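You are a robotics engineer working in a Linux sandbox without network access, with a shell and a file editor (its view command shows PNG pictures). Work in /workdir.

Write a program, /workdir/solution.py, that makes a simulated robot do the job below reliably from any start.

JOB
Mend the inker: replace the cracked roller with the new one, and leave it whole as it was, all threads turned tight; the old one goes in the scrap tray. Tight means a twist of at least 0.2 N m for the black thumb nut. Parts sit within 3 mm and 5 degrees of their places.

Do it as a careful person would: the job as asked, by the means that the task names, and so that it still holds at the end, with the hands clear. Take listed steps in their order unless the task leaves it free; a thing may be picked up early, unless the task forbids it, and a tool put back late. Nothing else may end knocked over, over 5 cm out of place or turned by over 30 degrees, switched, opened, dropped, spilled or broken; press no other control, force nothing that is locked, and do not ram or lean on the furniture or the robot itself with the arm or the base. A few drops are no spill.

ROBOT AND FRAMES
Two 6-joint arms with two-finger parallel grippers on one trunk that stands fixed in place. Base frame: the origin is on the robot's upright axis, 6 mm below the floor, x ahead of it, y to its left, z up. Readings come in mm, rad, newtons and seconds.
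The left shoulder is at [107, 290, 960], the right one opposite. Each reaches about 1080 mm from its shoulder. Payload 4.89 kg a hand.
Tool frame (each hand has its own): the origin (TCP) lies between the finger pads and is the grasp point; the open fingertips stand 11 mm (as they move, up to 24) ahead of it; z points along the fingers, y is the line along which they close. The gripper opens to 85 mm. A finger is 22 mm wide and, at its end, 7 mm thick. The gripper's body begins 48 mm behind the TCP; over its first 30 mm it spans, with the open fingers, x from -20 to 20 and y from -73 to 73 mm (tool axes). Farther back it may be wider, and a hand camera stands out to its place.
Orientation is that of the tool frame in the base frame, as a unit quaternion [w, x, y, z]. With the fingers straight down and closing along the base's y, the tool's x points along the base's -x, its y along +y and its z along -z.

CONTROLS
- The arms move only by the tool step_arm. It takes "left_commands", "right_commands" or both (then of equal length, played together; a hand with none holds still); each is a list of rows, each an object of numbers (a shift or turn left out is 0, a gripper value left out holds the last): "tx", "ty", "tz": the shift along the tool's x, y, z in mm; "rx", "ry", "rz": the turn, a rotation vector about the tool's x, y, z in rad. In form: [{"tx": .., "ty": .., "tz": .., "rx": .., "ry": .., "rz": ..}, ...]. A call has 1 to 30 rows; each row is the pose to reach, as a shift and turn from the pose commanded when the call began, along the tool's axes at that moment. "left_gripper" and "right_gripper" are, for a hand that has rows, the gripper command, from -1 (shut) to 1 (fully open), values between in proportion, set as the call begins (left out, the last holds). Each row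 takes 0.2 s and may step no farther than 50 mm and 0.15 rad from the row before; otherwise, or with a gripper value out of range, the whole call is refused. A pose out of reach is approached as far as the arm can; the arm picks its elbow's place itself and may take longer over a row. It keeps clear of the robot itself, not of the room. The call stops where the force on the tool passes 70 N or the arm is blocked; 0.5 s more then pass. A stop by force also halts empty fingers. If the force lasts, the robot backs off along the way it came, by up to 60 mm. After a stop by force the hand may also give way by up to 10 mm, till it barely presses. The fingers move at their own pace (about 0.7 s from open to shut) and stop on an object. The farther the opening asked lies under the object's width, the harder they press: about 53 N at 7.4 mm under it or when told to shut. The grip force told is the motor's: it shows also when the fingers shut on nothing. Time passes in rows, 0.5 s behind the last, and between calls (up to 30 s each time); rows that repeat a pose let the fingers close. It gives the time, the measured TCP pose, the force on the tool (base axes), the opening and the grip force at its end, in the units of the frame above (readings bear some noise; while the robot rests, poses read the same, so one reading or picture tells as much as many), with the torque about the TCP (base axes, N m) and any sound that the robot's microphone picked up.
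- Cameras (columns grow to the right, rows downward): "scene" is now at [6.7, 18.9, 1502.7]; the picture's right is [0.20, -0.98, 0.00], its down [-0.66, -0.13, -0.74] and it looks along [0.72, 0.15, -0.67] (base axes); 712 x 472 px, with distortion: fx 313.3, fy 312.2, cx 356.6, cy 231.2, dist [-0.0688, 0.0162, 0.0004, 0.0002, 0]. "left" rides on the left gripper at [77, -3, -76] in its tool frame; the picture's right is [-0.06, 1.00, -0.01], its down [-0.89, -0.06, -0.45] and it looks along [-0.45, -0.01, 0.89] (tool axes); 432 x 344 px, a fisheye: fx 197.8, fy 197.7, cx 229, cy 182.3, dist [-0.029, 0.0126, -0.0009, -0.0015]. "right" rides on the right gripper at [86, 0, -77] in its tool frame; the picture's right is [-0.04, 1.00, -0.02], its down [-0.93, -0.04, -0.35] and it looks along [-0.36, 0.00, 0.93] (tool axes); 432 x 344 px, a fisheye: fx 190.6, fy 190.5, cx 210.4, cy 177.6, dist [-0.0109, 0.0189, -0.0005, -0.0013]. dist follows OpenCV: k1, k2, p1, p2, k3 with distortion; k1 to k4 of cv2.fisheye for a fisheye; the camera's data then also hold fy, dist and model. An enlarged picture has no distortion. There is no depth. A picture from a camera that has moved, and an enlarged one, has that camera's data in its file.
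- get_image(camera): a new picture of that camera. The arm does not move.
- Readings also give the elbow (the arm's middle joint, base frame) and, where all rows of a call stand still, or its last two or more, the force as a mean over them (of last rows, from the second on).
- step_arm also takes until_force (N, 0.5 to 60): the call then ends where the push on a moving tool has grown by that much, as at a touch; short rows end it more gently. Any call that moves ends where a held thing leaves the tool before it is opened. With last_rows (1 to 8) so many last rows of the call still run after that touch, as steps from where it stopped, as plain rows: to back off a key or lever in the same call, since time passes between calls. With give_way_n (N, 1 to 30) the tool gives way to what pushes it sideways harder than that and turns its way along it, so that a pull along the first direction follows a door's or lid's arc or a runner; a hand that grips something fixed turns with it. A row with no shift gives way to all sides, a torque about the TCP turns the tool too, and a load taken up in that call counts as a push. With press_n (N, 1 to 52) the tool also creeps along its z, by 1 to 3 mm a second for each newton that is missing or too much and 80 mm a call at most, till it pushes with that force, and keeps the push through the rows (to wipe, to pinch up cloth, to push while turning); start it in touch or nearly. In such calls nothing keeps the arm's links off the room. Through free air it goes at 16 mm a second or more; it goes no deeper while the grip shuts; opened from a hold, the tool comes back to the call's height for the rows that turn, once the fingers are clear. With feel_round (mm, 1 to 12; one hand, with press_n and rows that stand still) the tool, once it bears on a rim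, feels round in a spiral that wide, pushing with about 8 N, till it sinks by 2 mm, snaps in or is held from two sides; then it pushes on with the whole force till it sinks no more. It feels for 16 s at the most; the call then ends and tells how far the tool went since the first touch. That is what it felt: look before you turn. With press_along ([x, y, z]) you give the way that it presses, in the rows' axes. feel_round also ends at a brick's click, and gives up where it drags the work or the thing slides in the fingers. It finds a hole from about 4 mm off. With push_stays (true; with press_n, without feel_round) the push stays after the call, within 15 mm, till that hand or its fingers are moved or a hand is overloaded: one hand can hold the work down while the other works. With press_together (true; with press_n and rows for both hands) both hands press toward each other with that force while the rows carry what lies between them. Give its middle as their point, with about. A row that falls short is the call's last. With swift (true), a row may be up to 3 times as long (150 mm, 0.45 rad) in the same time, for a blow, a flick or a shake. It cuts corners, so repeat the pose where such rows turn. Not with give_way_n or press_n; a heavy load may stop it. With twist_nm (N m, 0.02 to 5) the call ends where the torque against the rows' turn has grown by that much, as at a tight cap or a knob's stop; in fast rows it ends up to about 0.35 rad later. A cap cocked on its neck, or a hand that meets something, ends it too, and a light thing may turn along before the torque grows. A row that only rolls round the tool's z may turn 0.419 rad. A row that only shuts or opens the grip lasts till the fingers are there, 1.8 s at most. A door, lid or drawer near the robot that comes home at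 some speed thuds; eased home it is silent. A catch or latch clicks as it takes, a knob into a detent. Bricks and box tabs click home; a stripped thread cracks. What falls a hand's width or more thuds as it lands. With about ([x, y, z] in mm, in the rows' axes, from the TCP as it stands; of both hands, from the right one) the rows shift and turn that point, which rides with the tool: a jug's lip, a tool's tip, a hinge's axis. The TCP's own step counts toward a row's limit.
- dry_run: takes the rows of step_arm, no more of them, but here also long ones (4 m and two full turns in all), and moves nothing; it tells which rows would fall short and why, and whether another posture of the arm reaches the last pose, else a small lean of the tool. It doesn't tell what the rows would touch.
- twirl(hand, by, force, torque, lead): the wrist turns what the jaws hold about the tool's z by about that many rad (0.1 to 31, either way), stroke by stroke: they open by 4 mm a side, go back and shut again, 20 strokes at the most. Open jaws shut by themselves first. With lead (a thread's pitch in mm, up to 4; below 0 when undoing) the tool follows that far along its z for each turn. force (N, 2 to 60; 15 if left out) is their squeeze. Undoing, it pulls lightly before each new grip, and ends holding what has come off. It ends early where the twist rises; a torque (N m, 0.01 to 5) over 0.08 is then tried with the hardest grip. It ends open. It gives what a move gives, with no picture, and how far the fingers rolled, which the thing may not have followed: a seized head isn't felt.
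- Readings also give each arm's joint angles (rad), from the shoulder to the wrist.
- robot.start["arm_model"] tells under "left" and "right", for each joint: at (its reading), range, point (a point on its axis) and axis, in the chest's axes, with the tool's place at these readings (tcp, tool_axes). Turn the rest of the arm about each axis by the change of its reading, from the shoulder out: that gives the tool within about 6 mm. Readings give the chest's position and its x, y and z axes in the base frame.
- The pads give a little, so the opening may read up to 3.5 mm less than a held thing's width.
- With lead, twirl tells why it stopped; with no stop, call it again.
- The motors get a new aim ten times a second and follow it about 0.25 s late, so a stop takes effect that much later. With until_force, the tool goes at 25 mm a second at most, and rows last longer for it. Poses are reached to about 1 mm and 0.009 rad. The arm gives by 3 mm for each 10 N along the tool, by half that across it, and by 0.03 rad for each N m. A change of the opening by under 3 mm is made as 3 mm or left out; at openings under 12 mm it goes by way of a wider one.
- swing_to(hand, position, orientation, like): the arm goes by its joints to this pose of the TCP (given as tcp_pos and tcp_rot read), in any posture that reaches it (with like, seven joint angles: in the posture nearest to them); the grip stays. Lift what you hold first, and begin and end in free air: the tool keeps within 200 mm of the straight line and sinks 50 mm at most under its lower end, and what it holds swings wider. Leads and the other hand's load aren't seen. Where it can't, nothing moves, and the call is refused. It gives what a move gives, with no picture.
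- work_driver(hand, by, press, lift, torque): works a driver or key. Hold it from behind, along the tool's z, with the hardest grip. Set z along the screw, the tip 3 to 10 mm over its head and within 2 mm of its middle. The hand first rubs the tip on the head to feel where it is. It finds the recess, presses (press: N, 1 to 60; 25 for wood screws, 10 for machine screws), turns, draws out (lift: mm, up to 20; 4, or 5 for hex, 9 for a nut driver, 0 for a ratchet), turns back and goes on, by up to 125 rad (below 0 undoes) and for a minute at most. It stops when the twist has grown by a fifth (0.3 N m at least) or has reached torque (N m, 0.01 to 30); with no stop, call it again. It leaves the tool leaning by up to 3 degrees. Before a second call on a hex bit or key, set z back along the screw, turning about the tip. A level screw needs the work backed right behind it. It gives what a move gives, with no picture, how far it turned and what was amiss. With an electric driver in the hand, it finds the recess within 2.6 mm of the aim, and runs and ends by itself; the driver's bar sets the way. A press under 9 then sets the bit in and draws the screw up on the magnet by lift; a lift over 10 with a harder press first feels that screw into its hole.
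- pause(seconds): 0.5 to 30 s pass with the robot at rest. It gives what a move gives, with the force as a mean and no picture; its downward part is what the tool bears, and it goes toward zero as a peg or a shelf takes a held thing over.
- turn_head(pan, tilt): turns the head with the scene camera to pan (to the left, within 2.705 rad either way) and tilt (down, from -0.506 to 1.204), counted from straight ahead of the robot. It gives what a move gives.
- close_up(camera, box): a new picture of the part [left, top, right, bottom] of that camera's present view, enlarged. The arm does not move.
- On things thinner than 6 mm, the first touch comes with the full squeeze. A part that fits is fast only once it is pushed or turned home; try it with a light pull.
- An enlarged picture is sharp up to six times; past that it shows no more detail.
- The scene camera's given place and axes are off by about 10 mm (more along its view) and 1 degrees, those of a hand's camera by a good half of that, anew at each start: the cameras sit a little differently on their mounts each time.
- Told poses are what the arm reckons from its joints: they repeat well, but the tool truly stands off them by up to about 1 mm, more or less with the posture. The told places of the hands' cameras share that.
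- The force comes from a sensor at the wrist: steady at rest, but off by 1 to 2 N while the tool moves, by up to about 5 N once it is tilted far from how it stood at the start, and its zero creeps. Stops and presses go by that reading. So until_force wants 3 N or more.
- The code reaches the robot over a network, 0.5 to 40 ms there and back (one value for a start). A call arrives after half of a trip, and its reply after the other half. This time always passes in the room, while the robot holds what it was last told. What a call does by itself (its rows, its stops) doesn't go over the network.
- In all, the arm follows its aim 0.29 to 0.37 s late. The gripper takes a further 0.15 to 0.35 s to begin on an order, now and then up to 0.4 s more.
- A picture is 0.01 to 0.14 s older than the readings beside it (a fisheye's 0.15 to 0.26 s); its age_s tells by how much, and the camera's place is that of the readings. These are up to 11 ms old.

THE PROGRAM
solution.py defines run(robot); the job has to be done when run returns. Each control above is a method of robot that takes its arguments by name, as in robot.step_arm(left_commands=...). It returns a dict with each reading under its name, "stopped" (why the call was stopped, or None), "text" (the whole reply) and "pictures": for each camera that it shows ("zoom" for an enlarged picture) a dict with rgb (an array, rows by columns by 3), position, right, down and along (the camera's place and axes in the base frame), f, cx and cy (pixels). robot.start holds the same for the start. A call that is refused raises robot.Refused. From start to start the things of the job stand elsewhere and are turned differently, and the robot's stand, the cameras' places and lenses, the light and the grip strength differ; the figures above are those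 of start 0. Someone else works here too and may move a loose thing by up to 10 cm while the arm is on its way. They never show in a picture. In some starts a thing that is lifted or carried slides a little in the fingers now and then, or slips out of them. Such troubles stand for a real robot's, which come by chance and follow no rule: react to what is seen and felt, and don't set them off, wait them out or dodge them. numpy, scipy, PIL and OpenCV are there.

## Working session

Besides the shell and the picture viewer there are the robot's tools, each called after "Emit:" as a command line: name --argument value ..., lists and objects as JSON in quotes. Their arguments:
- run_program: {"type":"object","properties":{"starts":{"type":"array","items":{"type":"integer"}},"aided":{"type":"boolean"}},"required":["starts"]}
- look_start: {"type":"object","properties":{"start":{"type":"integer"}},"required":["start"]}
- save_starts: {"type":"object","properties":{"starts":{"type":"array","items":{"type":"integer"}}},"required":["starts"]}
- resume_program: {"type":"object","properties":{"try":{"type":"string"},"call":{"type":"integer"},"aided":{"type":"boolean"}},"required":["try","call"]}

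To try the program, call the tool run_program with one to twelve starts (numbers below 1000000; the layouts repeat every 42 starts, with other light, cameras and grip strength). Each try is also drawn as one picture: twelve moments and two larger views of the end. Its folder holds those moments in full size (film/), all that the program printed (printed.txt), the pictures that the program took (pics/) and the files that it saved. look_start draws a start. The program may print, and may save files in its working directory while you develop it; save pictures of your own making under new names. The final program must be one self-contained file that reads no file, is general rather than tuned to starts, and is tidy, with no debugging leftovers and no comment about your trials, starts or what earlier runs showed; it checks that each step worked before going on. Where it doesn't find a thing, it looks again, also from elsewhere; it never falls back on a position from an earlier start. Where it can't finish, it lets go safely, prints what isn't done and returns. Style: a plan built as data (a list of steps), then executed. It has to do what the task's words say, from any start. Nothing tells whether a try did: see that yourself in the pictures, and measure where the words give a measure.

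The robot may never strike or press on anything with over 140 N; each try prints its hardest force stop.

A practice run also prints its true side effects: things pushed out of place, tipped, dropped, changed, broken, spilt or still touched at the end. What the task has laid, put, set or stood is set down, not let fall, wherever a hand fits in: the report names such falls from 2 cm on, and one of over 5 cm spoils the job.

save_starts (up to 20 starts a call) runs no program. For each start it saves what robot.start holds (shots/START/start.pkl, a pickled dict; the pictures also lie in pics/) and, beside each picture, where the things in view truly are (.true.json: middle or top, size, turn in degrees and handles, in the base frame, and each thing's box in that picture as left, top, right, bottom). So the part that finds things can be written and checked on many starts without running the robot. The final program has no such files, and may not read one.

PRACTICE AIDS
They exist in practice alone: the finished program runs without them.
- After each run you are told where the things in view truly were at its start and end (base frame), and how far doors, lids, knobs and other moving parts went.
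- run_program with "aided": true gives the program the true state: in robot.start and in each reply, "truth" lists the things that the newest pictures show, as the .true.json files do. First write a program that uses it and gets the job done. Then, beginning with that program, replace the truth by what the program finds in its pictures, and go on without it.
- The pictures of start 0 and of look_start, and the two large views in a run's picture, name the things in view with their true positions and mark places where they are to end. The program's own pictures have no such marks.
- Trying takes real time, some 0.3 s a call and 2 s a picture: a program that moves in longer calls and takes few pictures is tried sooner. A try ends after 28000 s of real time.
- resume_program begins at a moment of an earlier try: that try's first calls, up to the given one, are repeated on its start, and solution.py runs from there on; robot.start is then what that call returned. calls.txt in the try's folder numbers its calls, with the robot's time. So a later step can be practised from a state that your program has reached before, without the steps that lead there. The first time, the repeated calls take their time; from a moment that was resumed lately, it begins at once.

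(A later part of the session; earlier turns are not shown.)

```bash
cd /workdir && cat src/70_job.py
```

```text
# ---------------------------------------------------------------- choosing hand and grasp

# How a part goes from where it is to a spot: the tool's pose is the part's pose @ spin @ grasp.
Choice = namedtuple("Choice", "cost spot spin")


def sweep(bench, arm, nut, grasp, pose):
    """The longest stroke round a nut on its stud: its cost, its first spin and its angle, anticlockwise."""
    tools = [pose @ spin @ grasp for spin in nut.spins]
    things, count = bench.things(nut), len(tools)
    costs = np.array([bench.crowding(arm, tool, nut.gape, things) + IMPOSSIBLE * (arm.posture(raised(tool, 20))[0] < 2)
                      for tool in tools])
    runs = [(costs.take(range(first, first + steps + 1), mode="wrap").max() + 0.7 * count / steps, first, steps)
            for first in range(count) for steps in range(6, count)]
    cost, first, steps = min(runs)
    return cost + 2 * (grasp[2, 2] > -0.999), nut.spins[first], 2 * np.pi * steps / count


def choose_spin(bench, arm, part, grasp, spots, limit=IMPOSSIBLE, roll=0.0):
    """The best of these spots for the part in this grasp, and how the hand is turned round the part there."""
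    best, things = Choice(limit, None, None), bench.things(part)
    for spot in spots:
        if spot.cost >= best.cost or arm.posture(placed(DOWN, spot.pose[:3, 3]))[0] < -250:
            continue
        if isinstance(part, Nut) and spot.holder is bench.frame:
            cost, spin, angle = sweep(bench, arm, part, grasp, spot.pose)
            return Choice(cost, spot, spin @ turn(z=angle / 2)) if cost < limit else best
        options = []
        for spin in part.spins:
            tool = spot.pose @ spin @ grasp
            options.append((spot.cost + 5 * (1 + tool[2, 2]) + 0.08 * abs(arm.posture(tool)[1] - roll), spin))
        for cost, spin in sorted(options, key=lambda option: option[0]):
            if cost >= best.cost:
                break
            (over, near, tool), worst = part.approach(spot.pose @ spin @ grasp), 0.0
            for pose, opening in ((tool, part.gape), (tool, 2 * part.half), (near, part.gape),
                                  (raised(tool, spot.depth + 8), 2 * part.half), (over, part.gape)):
                if cost + worst < best.cost:
                    pose = arm.within_reach(over) if pose is over else pose
                    worst = max(worst, bench.crowding(arm, pose, opening, things))
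            if cost + worst < best.cost:
                best = Choice(cost + worst, spot, spin)
    return best


def choose_grasp(bench, part, spots):
    """The hand, the grasp and the spin for taking the part so that it can go to one of these spots."""
    best, source = (IMPOSSIBLE, None, None, None), [part.spot._replace(pose=part.pose, cost=0.0)]
    for awkwardness, grasp in sorted(part.grasps(), key=lambda pair: pair[0]):
        for arm in bench.arms.values():
            cost = awkwardness + (arm.side * bench.seats[part.name][1, 3] < -1)
            start = choose_spin(bench, arm, part, grasp, source, best[0] - cost) if cost < best[0] else None
            if start and start.spot:
                end = choose_spin(bench, arm, part, grasp, spots, best[0] - cost - start.cost)
                if end.spot:
                    best = cost + start.cost + end.cost, arm, grasp, start.spin
    debug("  choice", round(best[0], 2), best[1] and (best[1].name, motion(best[2] @ DOWN), np.degrees(rotvec(best[3]))))  #DBG
    return best


def choose_way(bench, part, place):
    """The grasp for taking the part to its place, or first aside if it is overturned or hard to reach."""
    ways = []
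    for part.cramped in (False, True) if part.stray else (False,):
        choice = choose_grasp(bench, part, bench.spots(part, "aside" if part.lie or part.cramped else place))
        ways.append((choice[0] + (10 if part.lie else 4) * part.cramped, part.cramped, choice))
    _, part.cramped, choice = min(ways)
    return choice


def choose_drag(bench, part):
    """How shut fingertips, set on a wedged part, can draw it into the open: the cost, the hand and its two poses."""
    things, outside = bench.things(part), apply(part.pose, part.hull_points())
    lifted = np.c_[outside[:, :2], np.maximum(outside[:, 2], outside[:, 2].min() + 5)]

    def freedom(way):
        passage = np.vstack([lifted + share * way for share in np.linspace(0.2, 1, 6)])
        free = min(bench.table.distance(passage)[0].min(), *[thing.distance(passage).min() for thing in things], 3)
        apart = min(bench.table.distance(lifted + way)[0].min(), bench.frame.distance(lifted + way).min(), 70)
        room = min(bench.room(part, part.pose[None, :3, 3] + way)[0], 40)
        return 20 * free + apart + 2 * room - 0.2 * np.linalg.norm(way)

    way = max((np.r_[xy, 0] for length in (35, 60, 100) for xy in circle(length, 24)), key=freedom)
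    column = part.pose[:3, 3] + np.arange(40, 0, -0.5)[:, None] * UP
    top, options = column[np.argmax(part.distance(column) < 1)], []
    for arm, bearing, lean, roll in product(bench.arms.values(), np.arange(-3, 3.1, 0.5),
                                            (0, 0.3, 0.55, 0.8), (0, *both(1.57), 3.14)):
        tool = placed(bench.frame.pose, top) @ turn(z=bearing) @ turn(y=-lean) @ DOWN @ turn(z=roll)
        tips = apply(tool, hand_points(0)[0])
        tool = shift(*top - tips[tips[:, 2] < tips[:, 2].min() + 0.5].mean(axis=0)) @ tool
        poses = [tool, tool @ shift(z=-40), shift(*way) @ tool]
        options.append((lean + sum(bench.crowding(arm, pose, 0, things) for pose in poses), arm, tool, poses[2]))
    best = min(options, key=lambda option: option[0])  #DBG
    debug("  drag", best[0], best[1].name, way, top, best[2][:3, 2])  #DBG
    return min(options, key=lambda option: option[0])


def choose_meeting(bench, giver, taker, bridge, hold):
    """Where two hands, slanting in from either side, pass the bridge: the cost, its pose and the taker's grasp."""
    best, spots, things = (IMPOSSIBLE, None, None), bench.free_spots(bridge), bench.things(bridge)
    given = inverse(hold)
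    for cost, grasp in bridge.grasps(list(product((0, 30, -30, 45), (*both(28), *both(45))))):
        a, b = given[:3, 2], grasp[:3, 2]
        apart = abs((given @ shift(z=24) - grasp @ shift(z=24))[1, 3])
        if a @ b < -0.6 or apart < 48:
            continue
        cost = cost / 4 + 4 * max(0.0, -a @ b) + choose_spin(bench, taker, bridge, grasp, spots).cost
        for spot, height, yaw in product(spots[:4], (170, 270, 380), (0.0, 0.35, -0.35)):
            if cost + height / 200 < best[0]:
                upright, _ = Rotation.align_vectors([-UP, [0, -giver.side, 0]], [unit(a + b), unit(a - b)])
                pose = placed(turn(z=yaw) @ turn(*upright.as_rotvec()), spot.pose[:3, 3] + height * UP)
                crowding = bench.crowding(giver, pose @ given, bridge.gape, things, apply(hold, bridge.hull_points()))
                crowding += bench.crowding(giver, pose @ given @ shift(z=-80), bridge.gape, things)
                crowding += sum(bench.crowding(taker, pose @ grasp @ shift(z=z), bridge.gape, things) for z in (0, -80))
                total = cost + height / 200 + abs(yaw) + abs(pose[1, 3]) / 200 + crowding
                best = min(best, (total, pose, grasp), key=lambda option: option[0])
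    debug("  meeting", best[0], best[1] is not None and (motion(best[1]), motion(best[2] @ DOWN)))  #DBG
    return best


# ---------------------------------------------------------------- the work

ATTEMPTS, TOO_CROWDED, LONGEST_THREAD = 8, 60.0, 70.0
FIRM_TWIST, LEAST_TWIST = 0.36, 0.26  # N m: what is aimed at, and what will do where the pads slip


class Fitter:
    """Moves the parts. While a hand carries one, hold is the part's pose in that hand."""

    def __init__(self, bench):
        self.bench, self.arm, self.grasp, self.hold = bench, None, None, None

    def bring(self, name, place):
        """Move a part to a place. After a mishap, see how things stand and go on from there."""
        part, failed_puts = self.bench.parts[name], 0
        retakes = 3 if place == "tray" else 0  # what fell into the tray is laid down properly, if a hand gets at it
        for attempt in range(ATTEMPTS):
            try:
                if attempt:
                    self.recover(part)
                    if self.hold is None and self.bench.lies_in(part, place):
                        retakes -= 1
                        if retakes < 0 or attempt == ATTEMPTS - 1:
                            return
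                if self.hold is not None and (part.lie or part.cramped or failed_puts >= 2):
                    self.regrip(part)
                while self.hold is None:
                    failed_puts = 0
                    self.take(part, place)
                    if part.lie or part.cramped:
                        self.regrip(part)
                failed_puts += 1
                self.put(part, place)
                return
            except Trouble as trouble:
                print(f"Mishap: {trouble}.")
                debug("MISHAP", _CALLS[0], trouble)  #DBG
                debug_save(f"m{_CALLS[0]}", debug_state(self.bench))  #DBG
        raise Trouble(f"the {name} could not be moved")

    def recover(self, part):
        """Unless the hand still carries the part, draw it back and find the part again, with any that it has met."""
        arm = self.arm
        if arm:
            arm.rest()
            if self.hold is not None and part.fills(arm):
                return
            if self.hold is not None:
                below = at_height(arm.pose, self.bench.frame.pose[2, 3])
                part.pose, self.hold = placed(part.spot.pose, below[:3, 3]), None
            self.arm = None
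            arm.grip(part.gape)
            back = arm.aim @ shift(z=-20)
            arm.travel(arm.within_reach(back), arm.within_reach(raised(back, 30)), pace=15)
        self.bench.find(part)
        self.bench.find_neighbours(part)

    def regrip(self, part):
        """Set the part aside, to take it anew. One that was turned is looked at from two sides."""
        lie = part.lie
        self.put(part, "aside")
        if lie and not part.lie:
            self.bench.find(part)
            if part.lie:
                raise Trouble(f"the {part.name} is still overturned")

    def threaded(self, part, spot):
        return isinstance(part, Nut) and spot.holder is self.bench.frame

    def take(self, part, place):
        bench = self.bench
        cost, arm, grasp, spin = choose_way(bench, part, place)
        if part.stray and cost > TOO_CROWDED / 2 and self.drag(part, min(cost / 2, TOO_CROWDED)):
            raise Trouble(f"the {part.name} had to be drawn clear")
        if cost > TOO_CROWDED:
            raise Trouble(f"no hand has room to move the {part.name}")
        self.arm, self.grasp = arm, grasp
        bench.go(arm, arm.within_reach(part.approach(part.pose @ spin @ grasp)[0]), part.gape)
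        if not bench.confirm(arm, part):
            raise Trouble(f"the {part.name} is not where it was")
        sag = 0.7 * (arm.pose - arm.aim)[:3, 3]
        _, near, tool = part.approach(shift(*-sag) @ part.pose @ spin @ grasp)
        if arm.feel(6, (near, 10), (between(near, tool, 0.8), 5), (tool, 2.5)):
            bench.blocked.append((tool, 25, 0.7) if part.stray else (tool, 6, 0.1))
            raise Trouble(f"the fingers met something on their way to the {part.name}")
        if self.threaded(part, part.spot):
            self.unscrew(part)
        else:
            arm.grip(0)
        if not part.fills(arm):
            raise Trouble(f"the fingers missed the {part.name}")
        start = between(arm.aim, shift(*-sag) @ arm.pose, 0.7)
        free = raised(start, part.spot.depth + 6) if part.spot.holder else part.approach(start)[1]
        if arm.feel(25, (raised(start, 2), 2), (free, 10), (arm.within_reach(raised(free, 12)), 10)):
            arm.feel(40, (start, 5))
            raise Trouble(f"the {part.name} did not come up")
        self.hold = inverse(grasp)

    def drag(self, part, limit):
        """Slide a part that can't be gripped where it lies; tells whether a hand had room for that."""
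        cost, arm, start, end = choose_drag(self.bench, part)
        if cost < limit:
            self.arm = arm
            self.bench.go(arm, start @ shift(z=-40), 0)
            if arm.feel(5, (raised(start, 4), 8), (raised(start, -5), 1.2)) and gap(arm.pose, start)[0] < 6:
                arm.rise(-2.0)
                arm.feel(25, (at_height(end, arm.aim[2, 3]), 4))
            arm.travel(arm.within_reach(raised(arm.aim @ shift(z=-20), 15)), pace=15)
            self.arm = None
        return cost < limit

    def hand_over(self, bridge):
        """The other hand takes the overturned bridge by its upper face."""
        bench, giver = self.bench, self.arm
        taker, = (arm for arm in bench.arms.values() if arm is not giver)
        righted = copy(bridge)
        righted.settle(bench.frame.pose)
        cost, pose, grasp = choose_meeting(bench, giver, taker, righted, self.hold)
        if cost > TOO_CROWDED:
            raise Trouble("the hands have no room to right the bridge")
        bench.go(giver, pose @ inverse(self.hold), None, bridge, self.hold)
        self.hold, _ = bench.sight(giver, bridge, self.hold, Spot(pose, None, 0.0))
        tool = giver.pose @ self.hold @ grasp
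        taker.travel(*bench.route(taker, tool @ shift(z=-80), righted.gape)[1], opening=righted.gape)
        if not taker.feel(6, (tool, 10)):
            taker.grip(0)
        if righted.fills(taker):
            self.arm, self.hold = taker, inverse(grasp)
        leaver, gape = (giver, bridge.gape) if self.arm is taker else (taker, righted.gape)
        if self.arm is taker:
            bridge.settle(righted.pose)
        leaver.grip(gape)
        leaver.travel(leaver.aim @ shift(z=-80), pace=15)
        if bridge.lie:
            raise Trouble("the other hand missed the bridge")

    def put(self, part, place):
        if isinstance(part, Bridge) and part.lie:
            self.hand_over(part)
        arm, bench = self.arm, self.bench
        spot, goal, tool = self.present(part, place)
        slack = spot.depth - 3 if self.threaded(part, spot) else 2.5 if spot.holder in (bench.frame, bench.rack) else 6
        if self.lower(part, tool, spot, slack) > slack:
            bench.blocked.append((tool, 6, 0.1))
            arm.feel(25, (at_height(arm.aim, tool[2, 3] + spot.depth + 12), 10))
            raise Trouble(f"the {part.name} does not go down")
        hold, self.hold = self.hold, None
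        part.spot = spot
        part.settle(goal)
        if self.threaded(part, spot):
            self.screw_down(part, hold)
        over, near, _ = part.approach(arm.aim)
        arm.grip(part.gape)
        arm.travel(near, arm.within_reach(over), pace=15)
        self.arm, part.stray, part.cramped = None, False, False
        if not bench.confirm(arm, part) or spot.holder and not bench.lies_in(part, place):
            raise Trouble(f"the {part.name} did not stay in its place")

    def present(self, part, place):
        """Carry the part over a spot in this place. Gives the spot, and the part's and the tool's pose there."""
        arm, bench = self.arm, self.bench
        for share in (0.97, 0.9, 0.8, 0.8):
            roll = arm.posture(arm.aim)[1]
            cost, spot, spin = choose_spin(bench, arm, part, inverse(self.hold), bench.spots(part, place), roll=roll)
            if cost > TOO_CROWDED:
                break
            clearance = 28 if self.threaded(part, spot) else 20
            hover = raised(spot.pose @ spin @ inverse(self.hold), spot.depth + clearance)
            bench.go(arm, arm.within_reach(hover), None, part, self.hold)
            before = self.hold
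            self.hold, goal = bench.sight(arm, part, before, spot)
            if spot.holder is bench.tray and not bench.confirm_tray(arm, share):
                bench.go(arm, arm.within_reach(raised(hover, 220)), None, part, self.hold)
                bench.find_tray([bench.look(arm.name), bench.look("scene")])
            elif close(before, self.hold, 5, 0.06):
                return spot, goal, goal @ spin @ inverse(self.hold)
        raise Trouble(f"the hand finds no room for the {part.name}")

    def lower(self, part, tool, spot, slack):
        """Go straight down toward this pose, letting the seat guide the part; tells how far above it the hand ends."""
        arm, seat = self.arm, tool[2, 3]
        arm.travel(raised(tool, spot.depth + 7), pace=10)
        if spot.holder is self.bench.frame:
            self.line_up(part, tool)
        for force in (6, 9, 13, 18) if spot.holder in (self.bench.frame, self.bench.rack) else (5,):
            stages = [(spot.depth - 5, 1.5)] if spot.holder is self.bench.frame else []
            legs = [(at_height(arm.aim, seat + z), pace) for z, pace in [*stages, (4, 10), (-7, 1.2)]
                    if seat + z < arm.aim[2, 3]]
            touched = arm.feel(force, *legs)
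            debug("  lowered", touched, (arm.pose - tool)[:3, 3])  #DBG
            if not touched or arm.pose[2, 3] - seat < slack:
                break
        if not part.fills(arm):
            raise Trouble(f"the {part.name} left the hand")
        return arm.pose[2, 3] - seat

    def line_up(self, part, tool):
        """Sink a little at a time, till the readings put the part's ends right over their places."""
        arm, ends = self.arm, apply(self.hold, part.hull_points())
        for _ in range(3):
            debug("  line up", np.abs(apply(arm.pose, ends) - apply(tool, ends))[:, :2].max())  #DBG
            if np.abs(apply(arm.pose, ends) - apply(tool, ends))[:, :2].max() < 0.5:
                break
            correction = inverse(arm.pose) @ at_height(tool, arm.pose[2, 3])
            arm.travel(raised(arm.aim @ nudge(0.6 * motion(correction)), -1.4))

    # The thumb nuts

    def angle_to(self, hold, pose):
        """How far the hand has to turn round a nut, within the wrist's range, to give it this pose's heading."""
        arm = self.arm
        angle = rotvec(inverse(arm.aim @ hold) @ pose)[2]
        roll = arm.posture(arm.aim)[1] - arm.posture(pose @ inverse(hold))[1]
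        return angle + 2 * np.pi * np.round((roll - angle) / (2 * np.pi))

    def is_held_down(self):
        """Try the nut with a light pull."""
        arm = self.arm
        height = arm.pose[2, 3]
        arm.rise(3.0, rows=3)
        debug("  pull", arm.pose[2, 3] - height, arm.force)  #DBG
        return arm.pose[2, 3] - height < 1.2

    def unscrew(self, nut):
        arm, hold, turned = self.arm, inverse(self.grasp), 0.0
        _, spin, stroke = sweep(self.bench, arm, nut, self.grasp, nut.pose)
        while turned < LONGEST_THREAD:
            arm.grip(0)
            if not nut.fills(arm):
                return
            angle, nut.tight = self.angle_to(hold, nut.pose @ spin @ turn(z=stroke)), False
            arm.screw(hold, angle, PITCH * angle / (2 * np.pi))
            if not self.is_held_down():
                nut.spot = nut.spot._replace(depth=nut.spot.depth - (arm.pose @ hold - nut.pose)[2, 3])
                return
            turned += angle
            nut.thread = max(nut.thread, turned)
            arm.rise(-3.0)
            arm.screw(hold, -stroke, opening=nut.gape - 6)
        raise Trouble(f"the {nut.name} does not come off")

    def screw_down(self, nut, carried):
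        """Start the thread, spin the nut down as far as it is known to run free, and tighten it."""
        arm, hold, light = self.arm, inverse(self.grasp), self.arm.opening - 2.4

        def spin_on(hold, angle):
            arm.rise(-1.0)
            arm.screw(hold, -angle, -PITCH * angle / (2 * np.pi))
            return angle

        def reach_back(opening):
            angle = self.angle_to(hold, nut.pose @ spin @ turn(z=stroke))
            arm.screw(hold, angle, (nut.pose - arm.aim @ hold)[2, 3] + 2, opening=nut.gape - 6)
            zero = arm.twist(hold)
            arm.grip(opening)
            if abs(arm.opening - light - 2.4) > 2.6:
                raise Trouble(f"the {nut.name} is not on its stud")
            return zero

        _, spin, _ = sweep(self.bench, arm, nut, inverse(carried), nut.pose)
        turned = spin_on(carried, -self.angle_to(carried, nut.pose @ spin))
        arm.grip(nut.gape - 6)
        arm.travel(placed(levelled(arm.aim @ carried), nut.pose[:3, 3] + 2 * UP) @ self.grasp)
        _, spin, stroke = sweep(self.bench, arm, nut, self.grasp, nut.pose)
        while turned < nut.thread - 2.5:
            reach_back(light)
            turned += spin_on(hold, min(stroke, nut.thread - 1.2 - turned))
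        while turned < LONGEST_THREAD and not nut.tight:
            nut.tight = self.tighten(hold, stroke, reach_back(0))
            turned += stroke
        if not nut.tight:
            raise Trouble(f"the {nut.name} does not get tight")

    def tighten(self, hold, stroke, zero):
        """Turn on step by step, feeling the twist after each; tells whether the nut got tight."""
        twists = [0.0]
        while stroke > 0.03:
            step = min(stroke, np.clip((FIRM_TWIST - max(twists)) / 2, 0.04, 0.17))
            self.arm.screw(hold, -step, -PITCH * step / (2 * np.pi), pace=0.09)
            stroke -= step
            twists.append(self.arm.twist(hold) - zero)
            if twists[-1] > FIRM_TWIST or sum(twist > LEAST_TWIST for twist in twists) >= 4:
                debug("  twist", len(twists), np.array(twists[-10:]))  #DBG
                return True
        return False

    def withdraw(self, name):
        """Set down what a hand may still carry, and take the hands clear."""
        part = self.bench.parts.get(name)
        for _ in range(2):
            with suppress(Trouble):
                if self.hold is not None:
                    self.put(part, "aside")
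        with suppress(Trouble):
            if self.hold is not None:
                self.arm.feel(5, (at_height(self.arm.aim, self.bench.frame.pose[2, 3]), 10))
        with suppress(Trouble):
            if self.arm:
                self.arm.grip(part.gape)
                self.arm.travel(self.arm.within_reach(self.arm.aim @ shift(z=-40)), pace=15)
        with suppress(Trouble):
            if self.bench.table:
                self.bench.park(*self.bench.arms.values())


# Each step takes a part to a place: aside (rack or table), the scrap tray or its seat in the inker.
PLAN = [
    ("left nut", "aside"),
    ("right nut", "aside"),
    ("bridge", "aside"),
    ("cream roller", "aside"),
    ("copper roller", "aside"),
    ("cracked roller", "tray"),
    ("new roller", "inker"),
    ("copper roller", "inker"),
    ("cream roller", "inker"),
    ("bridge", "inker"),
    ("left nut", "inker"),
    ("right nut", "inker"),
]


def run(robot):
    robot = Spy(robot)  #DBG
    bench = Bench(robot)
    fitter, steps = Fitter(bench), list(PLAN)
    try:
        bench.survey()
        while steps:
            debug_step(bench, *steps[0])  #DBG
            fitter.bring(*steps[0])
            steps.pop(0)
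        print("The inker is mended.")
    except (Trouble, robot.Refused) as trouble:
        print(f"Stopped: {trouble}. Not done:", "; ".join(f"{name} to {place}" for name, place in steps))
    fitter.withdraw(steps[0][0] if steps else None)
```

```bash
cd /workdir && head -5 runs/034_start210/calls.txt | cut -c1-300; for s in 210 235 212; do echo == $s; grep -n -i "left the tool" runs/034_start$s/calls.txt | cut -c1-400; done; ls runs/034_start210/pics | wc -l; ls runs/034_start210/film; cat dev/ev.sh; cat dev/build.sh; ls dev
```

```text
1 1.8 s step_arm
2 5.9 s step_arm
3 7.1 s turn_head
4 8.1 s pause
5 8.2 s get_image
== 210
== 235
== 212
302
00_0s.png
01_47s.png
02_96s.png
03_164s.png
04_265s.png
05_405s.png
06_538s.png
07_749s.png
08_889s.png
09_1091s.png
10_1246s.png
11_1406s.png
#!/bin/bash
# ev.sh run pattern before after [nth] : events without calls
grep -v '^  view\|^  route\|^  line up' runs/$1/log.txt | grep -v "${SKIP:-^    #.* $}" | grep -m${5:-1} -B$3 -A$4 "$2" | tail -n $(($3+$4+1)) | sed -e 's/  */ /g' -e 's/array//g' | cut -c1-${W:-190}
#!/bin/bash
# dev/build.sh [final | extra files...]
cd /workdir
if [ "$1" = final ]; then cat src/*.py | grep -v '#DBG$' > solution.py; else cat src/*.py dev/dbg.py "$@" > solution.py; fi
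python3 -m pyflakes solution.py 2>/dev/null; python3 -c "import ast;ast.parse(open('solution.py').read())"; wc -l solution.py
X.pkl
base.py
build.sh
collect.py
d_frame.py
d_rest.py
d_roller.py
dbg.py
dimfit.py
dimfit2.py
dims.json
dims.py
drops.py
ed.py
ev.sh
lg.sh
lib.py
main_survey.py
mont.py
plan2.py
plan_test.py
reach.py
slides.py
t1.py
t10.py
t11.py
t2.py
t3.py
t30.py
t31.py
t32.py
t4.py
t5.py
t6.py
t7.py
t8.py
t9.py
x_drop.py
x_exp.py
x_flip.py
x_survey.py
x_torque.py
x_tray.py
```

```bash
cd /workdir; cat dev/drops.py | head -60
```

```text
import glob,re,os,pickle,numpy as np,sys
rows=[]
for r in sorted(glob.glob('runs/0*_start*')):
    if not os.path.exists(r+'/log.txt') or not os.path.exists(r+'/s00.pkl') or r.startswith('runs/021'): continue
    try: F=pickle.load(open(r+'/s00.pkl','rb'))['frame'][0]
    except Exception as e: continue
    L=open(r+'/log.txt').read().split('\n'); step=''
    for i,l in enumerate(L):
        if l.startswith('STEP'): step=' '.join(l.split()[1:l.split().index('calls')])
        pos=None
        if l.startswith('DROP'): pos=np.array(re.search(r'\[(.*?)\]',l).group(1).split(),float); kind='test'
        elif l.startswith('    #') and 'left the tool' in l:
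            p=np.array(re.search(r'\} \[(.*?)\]',l).group(1).split(),float); pos=np.linalg.inv(F)[:3]@np.r_[p,1]; kind='NAT '
        if pos is None: continue
        out='?'
        for m in L[i+1:]:
            if m.startswith('  found'):
                t=re.search(r'truth \[(.*?)\]',m); q=np.array(re.search(r'\[(.*?)\]',m).group(1).split(),float)
                out=str((np.linalg.inv(F)[:3]@np.r_[q,1]).round())+' '+m[m.find('yaw'):] ; break
            if 'not to be found' in m: out='LOST'; break
            if m.startswith('STEP'): break
        rows.append((step.split(' ',1)[1].replace('left ','').replace('right ',''),kind,r[5:],pos.round(),out))
for x in sorted(rows,key=lambda x:(x[0],x[1])): print(*x)
```

```bash
cd /workdir && python3 dev/drops.py 2>&1 | grep -i roller | cut -c1-150; cat dev/dbg.py | head -120
```

```text
copper roller aside NAT  016_start6 [ -1.  -0. 192.] [ -0.   1. 110.] 3
copper roller aside NAT  019_start15 [ -2.   0. 169.] [  0.   1. 109.] yaw -5.0 tilt 62
copper roller aside NAT  019_start8 [ -3.   3. 168.] [  1.   0. 123.] yaw -6.0 tilt 28
copper roller aside NAT  024_start104 [-112.   -1.  135.] [-103.    1.   17.] yaw 0.0 tilt 15
copper roller aside NAT  026_start116 [  1.  -0. 179.] [  1.   0. 117.] yaw 1.0 tilt 73
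copper roller aside NAT  033_start201 [ -89. -299.   95.] LOST
copper roller aside test 020_start24 [ -90. -300.  154.] [ -88. -299.   37.] yaw 5.0 tilt 11
copper roller aside test 022_start36 [-52. -40. 372.] LOST
copper roller aside test 026_start106 [ -0.  -1. 228.] [  0.  -1. 109.] yaw 14.0 tilt 18
copper roller aside test 026_start110 [-50.  -0. 245.] [-182.    1.   20.] yaw -13.0 tilt 46
copper roller aside test 026_start116 [-112. -119.   86.] [ -75. -112.   19.] yaw 1.0 tilt 124
copper roller aside test 027_start110 [-52.  -0. 246.] [-173.   -3.   19.] yaw -11.0 tilt 13
copper roller aside test 027_start114 [ -88. -301.  293.] [ -87. -301.   36.] yaw 3.0 tilt 11
copper roller aside test 027_start120 [  59. -298.   64.] [  62. -300.   34.] yaw -13.0 tilt 11
copper roller aside test 027_start121 [-24.  -1. 227.] [-21.  -1. 170.] yaw -12.0 tilt 34
copper roller inker NAT  022_start35 [ -89. -298.  246.] [ -91. -300.   39.] yaw -2.0 tilt 34
copper roller inker test 026_start108 [ -1.   2. 200.] [  1.  -0. 118.] yaw 5.0 tilt 10
copper roller inker test 026_start109 [-119.  -69.   86.] [-115.  -64.   27.] yaw 14.0 tilt 23
copper roller inker test 027_start123 [-107.  -22.   66.] [-109.  -21.   18.] yaw 9.0 tilt 26
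cracked roller tray NAT  027_start121 [-112.    4.  161.] ?
cracked roller tray test 022_start35 [  9. 162. 280.] [ 43. 410.  29.] yaw 163.0 tilt 174
cracked roller tray test 022_start38 [  4.  52. 281.] [ 79. -76.  21.] yaw 191.0 tilt 48
cracked roller tray test 026_start106 [-81.   0. 245.] [-169.  -23.   22.] yaw 25.0 tilt 45
cracked roller tray test 026_start113 [ 14. 223. 261.] [ 57. 260.  36.] yaw -27.0 tilt 132
cracked roller tray test 027_start118 [  9. 287.  87.] [ 87. 289.  28.] yaw -7.0 tilt 76
cracked roller tray test 027_start121 [-131.  197.   86.] [-176.  195.   23.] yaw -21.0 tilt 60
cracked roller tray test 033_start193 [ 51. 309.  84.] [ 52. 309.  28.] yaw 28.0 tilt 39
cracked roller tray test 033_start194 [ 17. 301.  83.] [ 17. 301.  27.] yaw -16.0 tilt 23
cracked roller tray test 033_start196 [ 50. 292.  90.] [ 43. 287.  25.] yaw -2.0 tilt 29
cracked roller tray test 033_start198 [-11. 310.  84.] [ -9. 310.  29.] yaw 8.0 tilt 31
cracked roller tray test 033_start199 [ 14. 312.  84.] [ 12. 315.  28.] yaw 22.0 tilt 18
cracked roller tray test 033_start201 [-18. 258.  84.] [-116.  247.   22.] yaw 7.0 tilt 3
cream roller aside NAT  019_start17 [-161. -299.  227.] [-162. -285.   34.] yaw 0.0 tilt 141
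cream roller aside NAT  026_start117 [-142. -183.   82.] [-130. -160.   33.] yaw 21.0 tilt 21
cream roller aside NAT  033_start201 [-115.  -27.   95.] [-106.  -13.   14.] yaw 5.0 tilt 53
cream roller aside test 020_start20 [-158. -299.  153.] [-165. -301.   37.] yaw -1.0 tilt 101
cream roller aside test 020_start23 [-171. -299.   69.] [-172. -299.   38.] yaw 7.0 tilt 11
cream roller aside test 022_start1 [-38. -70. 241.] [-178.  -57.   15.] yaw -4.0 tilt 155
cream roller aside test 022_start38 [-26. -41. 280.] [-129.   75.   14.] yaw 205.0 tilt 113
cream roller aside test 026_start108 [-126.  -77.   66.] [-150.  -76.   15.] yaw -5.0 tilt 72
cream roller aside test 026_start109 [-154. -222.   66.] ?
cream roller aside test 026_start117 [-142. -184.   66.] [-130. -160.   33.] yaw 21.0 tilt 21
cream roller inker NAT  016_start5 [ -85. -149.  250.] [-93. -61.  15.] 0
cream roller inker NAT  023_start83 [ -89. -167.  250.] LOST
cream roller inker NAT  024_start83 [-110.   -0.  136.] [-110.   -8.   13.] yaw -3.0 tilt 11
cream roller inker NAT  026_start106 [  0.  -0. 224.] LOST
cream roller inker test 020_start23 [-25. -43. 242.] [-154.  -12.   15.] yaw 141.0 tilt 58
cream roller inker test 022_start16 [-162. -296.  189.] [-136. -298.   40.] yaw -14.0 tilt 34
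cream roller inker test 026_start112 [-107.   -0.   65.] [-111.   -0.   14.] yaw 9.0 tilt 47
cream roller inker test 026_start113 [-174. -300.   87.] [-170. -300.   38.] yaw -7.0 tilt 11
cream roller inker test 027_start114 [-150. -282.  292.] [-169. -298.   36.] yaw 3.0 tilt 169
cream roller inker test 027_start118 [ -2.   3. 227.] [  0.   0. 158.] yaw -2.0 tilt 21
new roller inker NAT  020_start20 [  -9. -302.  239.] [ -11. -302.   44.] yaw -1.0 tilt 13
new roller inker NAT  024_start83 [ -53. -215.  122.] [ -17. -262.   45.] yaw -10.0 tilt 44
new roller inker NAT  026_start106 [-118.    1.   93.] [-78. -34.  22.]  
new roller inker test 026_start106 [-121.  -69.  162.] [-229. -110.   23.]  
new roller inker test 026_start111 [ -28. -258.   84.] [ -31. -283.   48.] yaw 14.0 tilt 19
new roller inker test 026_start112 [-119.  -70.  133.] [-138.  -70.   22.] yaw 18.0 tilt 12
new roller inker test 027_start118 [ -2.   2. 208.] [ 1.  1. 80.] yaw -2.0 tilt 11
new roller inker test 027_start119 [-48.   0. 264.] [-143.   92.   25.] yaw 43.0 tilt 6


import pickle as _pickle, time as _time
_T0 = _time.time()
_LOG = open('log.txt', 'w')
np.set_printoptions(precision=2, suppress=True, linewidth=200)
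def debug(*a):
    print(*a, file=_LOG, flush=True)
def debug_call(arm, rows, options):
    r = arm.reply
    extra = [l for l in r['text'].split('\n') if not l.startswith(('left', 'right', 'chest', 'head', 'time', 'stopped'))]
    debug('   ', '#%d' % _CALLS[0], r['time'], arm.name[0], len(rows), {k.replace(arm.name + '_', ''): (round(v, 2) if isinstance(v, float) else v) for k, v in options.items()}, arm.pose[:3, 3], 'err', arm.pose[:3, 3] - arm.aim[:3, 3], round(gap(arm.pose, arm.aim)[1], 3), 'F', arm.force, 'M', arm.moment, 'w', arm.opening, arm.squeeze, (arm.stopped or '').replace('the force on the tool changed by as much as was asked', 'TOUCH')[:200], extra or '')
def debug_save(name, obj):
    _pickle.dump(obj, open(name + '.pkl', 'wb'))
_N = [0]
_TRUTH = {}
def debug_look(b, camera, view):
    _N[0] += 1
    view.number = _N[0]
    arm = b.arms.get(camera)
    state = lambda t: (t.pose, t.scale)
    debug_save('v%03d' % _N[0], dict(camera=camera, rgb=view.rgb, told=view.told, focal=view.focal, centre=view.centre, model=view.model, dist=view.dist, mount=view.mount.pose,
        tool=arm and arm.pose, opening=arm and arm.opening, parts={n: state(p) for n, p in b.parts.items()}, frame=b.frame and state(b.frame), rack=b.rack and state(b.rack), tray=b.tray and (b.tray.pose, b.tray.size)))
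    debug('  view', _N[0], camera)
def debug_truth(name, point=None):
    key = {'cream roller': 'cream rider roller', 'bridge': 'aluminium bridge', 'left nut': 'black thumb nut', 'right nut': 'black thumb nut', 'tray': 'scrap tray inside'}.get(name, name)
    c = [t for t in _TRUTH.get('now', []) if t['name'] == key]
    if not c: return ''
    t = min(c, key=lambda t: 0 if point is None else np.linalg.norm(np.array(t.get('centre', t.get('top'))) - point))
    return f"truth {t.get('centre', t.get('top'))} yaw {t['yaw'] + 90} tilt {t.get('tilt')}"
_CALLS = [0]
class Spy:
    def __init__(s, robot): s._r = robot
    def __getattr__(s, n):
        a = getattr(s._r, n)
        if n in ('start', 'Refused'): return a
        def f(**k):
            _CALLS[0] += 1
            r = a(**k)
            if n in ('get_image', 'close_up'): _TRUTH['now'] = r.get('truth', [])
            return r
        return f
def debug_survey(b, overview):
    tb = b.table
    im = sample(overview.rgb, overview.project(tb.cells))[..., ::-1]
    out = [im]
    for h in tb.heights:
        hm = cv2.applyColorMap((h.clip(0) * 0.8).astype(np.uint8), cv2.COLORMAP_JET); hm[h <= 0] = 0; hm[tb.bare & (h <= 0)] = 128; out.append(hm)
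    out = np.hstack([o[::-1, ::-1] for o in out]); cv2.imwrite('map.png', out)
    debug('tray', b.tray.pose[:3, 3], np.degrees(heading(b.tray.pose)), b.tray.size)
    return out
def debug_view(view, things, others=(), tag=''):
    z = 2 if view.rgb.shape[1] < 500 else 1.5
    im = cv2.resize(np.ascontiguousarray(view.rgb[..., ::-1]), None, fx=z, fy=z, interpolation=cv2.INTER_CUBIC)
    for t, col in zip(things, [(0, 255, 255), (255, 0, 255), (0, 255, 0), (255, 255, 0)] * 3):
        l, n = outline(view, t, [*things, *others], spacing=5)
        for p in view.project(apply(t.matrix, l)): cv2.circle(im, tuple(np.round(((p + .5) * z - .5) * 16).astype(int).tolist()), 14, col, -1, cv2.LINE_AA, 4)
    cv2.putText(im, f'{view.number} {tag}', (4, 26), 0, 0.9, (0, 0, 255), 2)
    cv2.imwrite('o%03d.jpg' % view.number, im)
def debug_mask(view, change, changed):
    cv2.imwrite('c%03d.png' % view.number, np.hstack([(change * 600).clip(0, 255), changed * 255]).astype(np.uint8)[::-1, ::-1])
def debug_state(b):
    hn = lambda h: None if h is None else 'frame' if h is b.frame else 'rack' if h is b.rack else 'tray'
    return dict(mounts={n: m.pose for n, m in b.mounts.items()}, frame=(b.frame.pose, b.frame.scale), rack=b.rack.pose, tray=(b.tray.pose, b.tray.size), table=dict(b.table.__dict__),
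        parts={n: (p.pose, p.spot.pose, hn(p.spot.holder), p.spot.depth, {k: v for k, v in p.__dict__.items() if k not in ('body', 'pose', 'spot', 'half', 'foot', 'gape', 'depths')}) for n, p in b.parts.items()}, start=getattr(b, '_start', None) or {k: v for k, v in b.robot.start.items()},
        scene=b.wide['scene'].told)
def debug_restore(robot, st):
    class R: start = st['start']
    b = Bench(R); b.robot = robot; b._start = st['start']
    for a in b.arms.values():
        a.robot = robot
        if robot: a.note({**robot.start, 'stopped': None}); a.aim = a.pose
    for n, m in b.mounts.items(): m.pose = st['mounts'][n]
    b.wide['scene'].told = st['scene']
    b.furnish(Placed(None, *st['frame'])); k = b.frame.scale
    b.rack = Placed(rack_body(), st['rack'], k); b.tray = Tray(st['tray'][0], *st['tray'][1])
    b.table = Table(b.frame.pose); b.table.__dict__.update(st['table'])
    b.parts['new roller'] = Roller('new roller', 22.0, np.eye(4), k)
    for n, (pose, sp, h, d, rest) in st['parts'].items():
        b.parts[n].__dict__.update(rest); b.parts[n].pose = pose; b.parts[n].spot = Spot(sp, h and getattr(b, h), d)
    return b
_STEP = [0]
def debug_step(b, *what):
    debug('STEP', _STEP[0], *what, 'calls', _CALLS[0], 'wall', round(_time.time() - _T0), 'cpu', round(_time.process_time()))
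    debug_save('s%02d' % _STEP[0], debug_state(b)); _STEP[0] += 1
```

```bash
cd /workdir && awk '{printf "%s:%s:%s ", $1,$2,substr($4,1,5)} END{print ""}' runs/034_start210/calls.txt | tr ' ' '\n' | sed -n 185,250p | tr '\n' ' '; echo; ls runs/034_start210/pics | grep png | sed -n 28,50p | tr '\n' ' '
```

```text
185:389.6:get_i 186:396.5:step_ 187:397.4:step_ 188:398.5:pause 189:398.5:get_i 190:405.4:step_ 191:409.9:step_ 192:410.9:pause 193:411.0:get_i 194:415.7:step_ 195:421.1:step_ 196:422.1:pause 197:422.1:close 198:429.3:step_ 199:436.1:step_ 200:438.2:step_ 201:439.2:pause 202:439.2:get_i 203:446.3:step_ 204:448.4:step_ 205:453.0:step_ 206:454.0:pause 207:454.0:close 208:459.9:step_ 209:461.0:pause 210:461.0:close 211:465.9:step_ 212:466.9:pause 213:467.0:close 214:474.4:step_ 215:475.4:pause 216:475.4:close 217:483.5:step_ 218:484.5:pause 219:484.5:close 220:491.8:step_ 221:492.8:pause 222:492.8:close 223:497.1:step_ 224:498.1:pause 225:498.2:close 226:503.3:step_ 227:504.4:pause 228:504.4:close 229:509.2:step_ 230:510.3:pause 231:510.3:close 232:514.2:step_ 233:515.3:pause 234:515.3:close 235:523.4:step_ 236:529.4:step_ 237:530.4:pause 238:530.4:close 239:538.0:step_ 240:538.0:get_i 241:541.0:step_ 242:542.0:pause 243:542.0:get_i 244:548.9:step_ 245:549.8:step_ 246:550.9:pause 247:550.9:get_i 248:557.9:step_ 249:559.2:step_ 250:560.2:pause 
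187_zoom.png 195_zoom.png 201_zoom.png 205_zoom.png 215_scene.png 219_left.png 223_left.png 228_right.png 232_zoom.png 238_right.png 244_zoom.png 247_zoom.png 250_zoom.png 253_zoom.png 257_zoom.png 260_zoom.png 263_zoom.png 266_zoom.png 270_zoom.png 273_zoom.png 277_zoom.png 280_scene.png 283_left.png 
```

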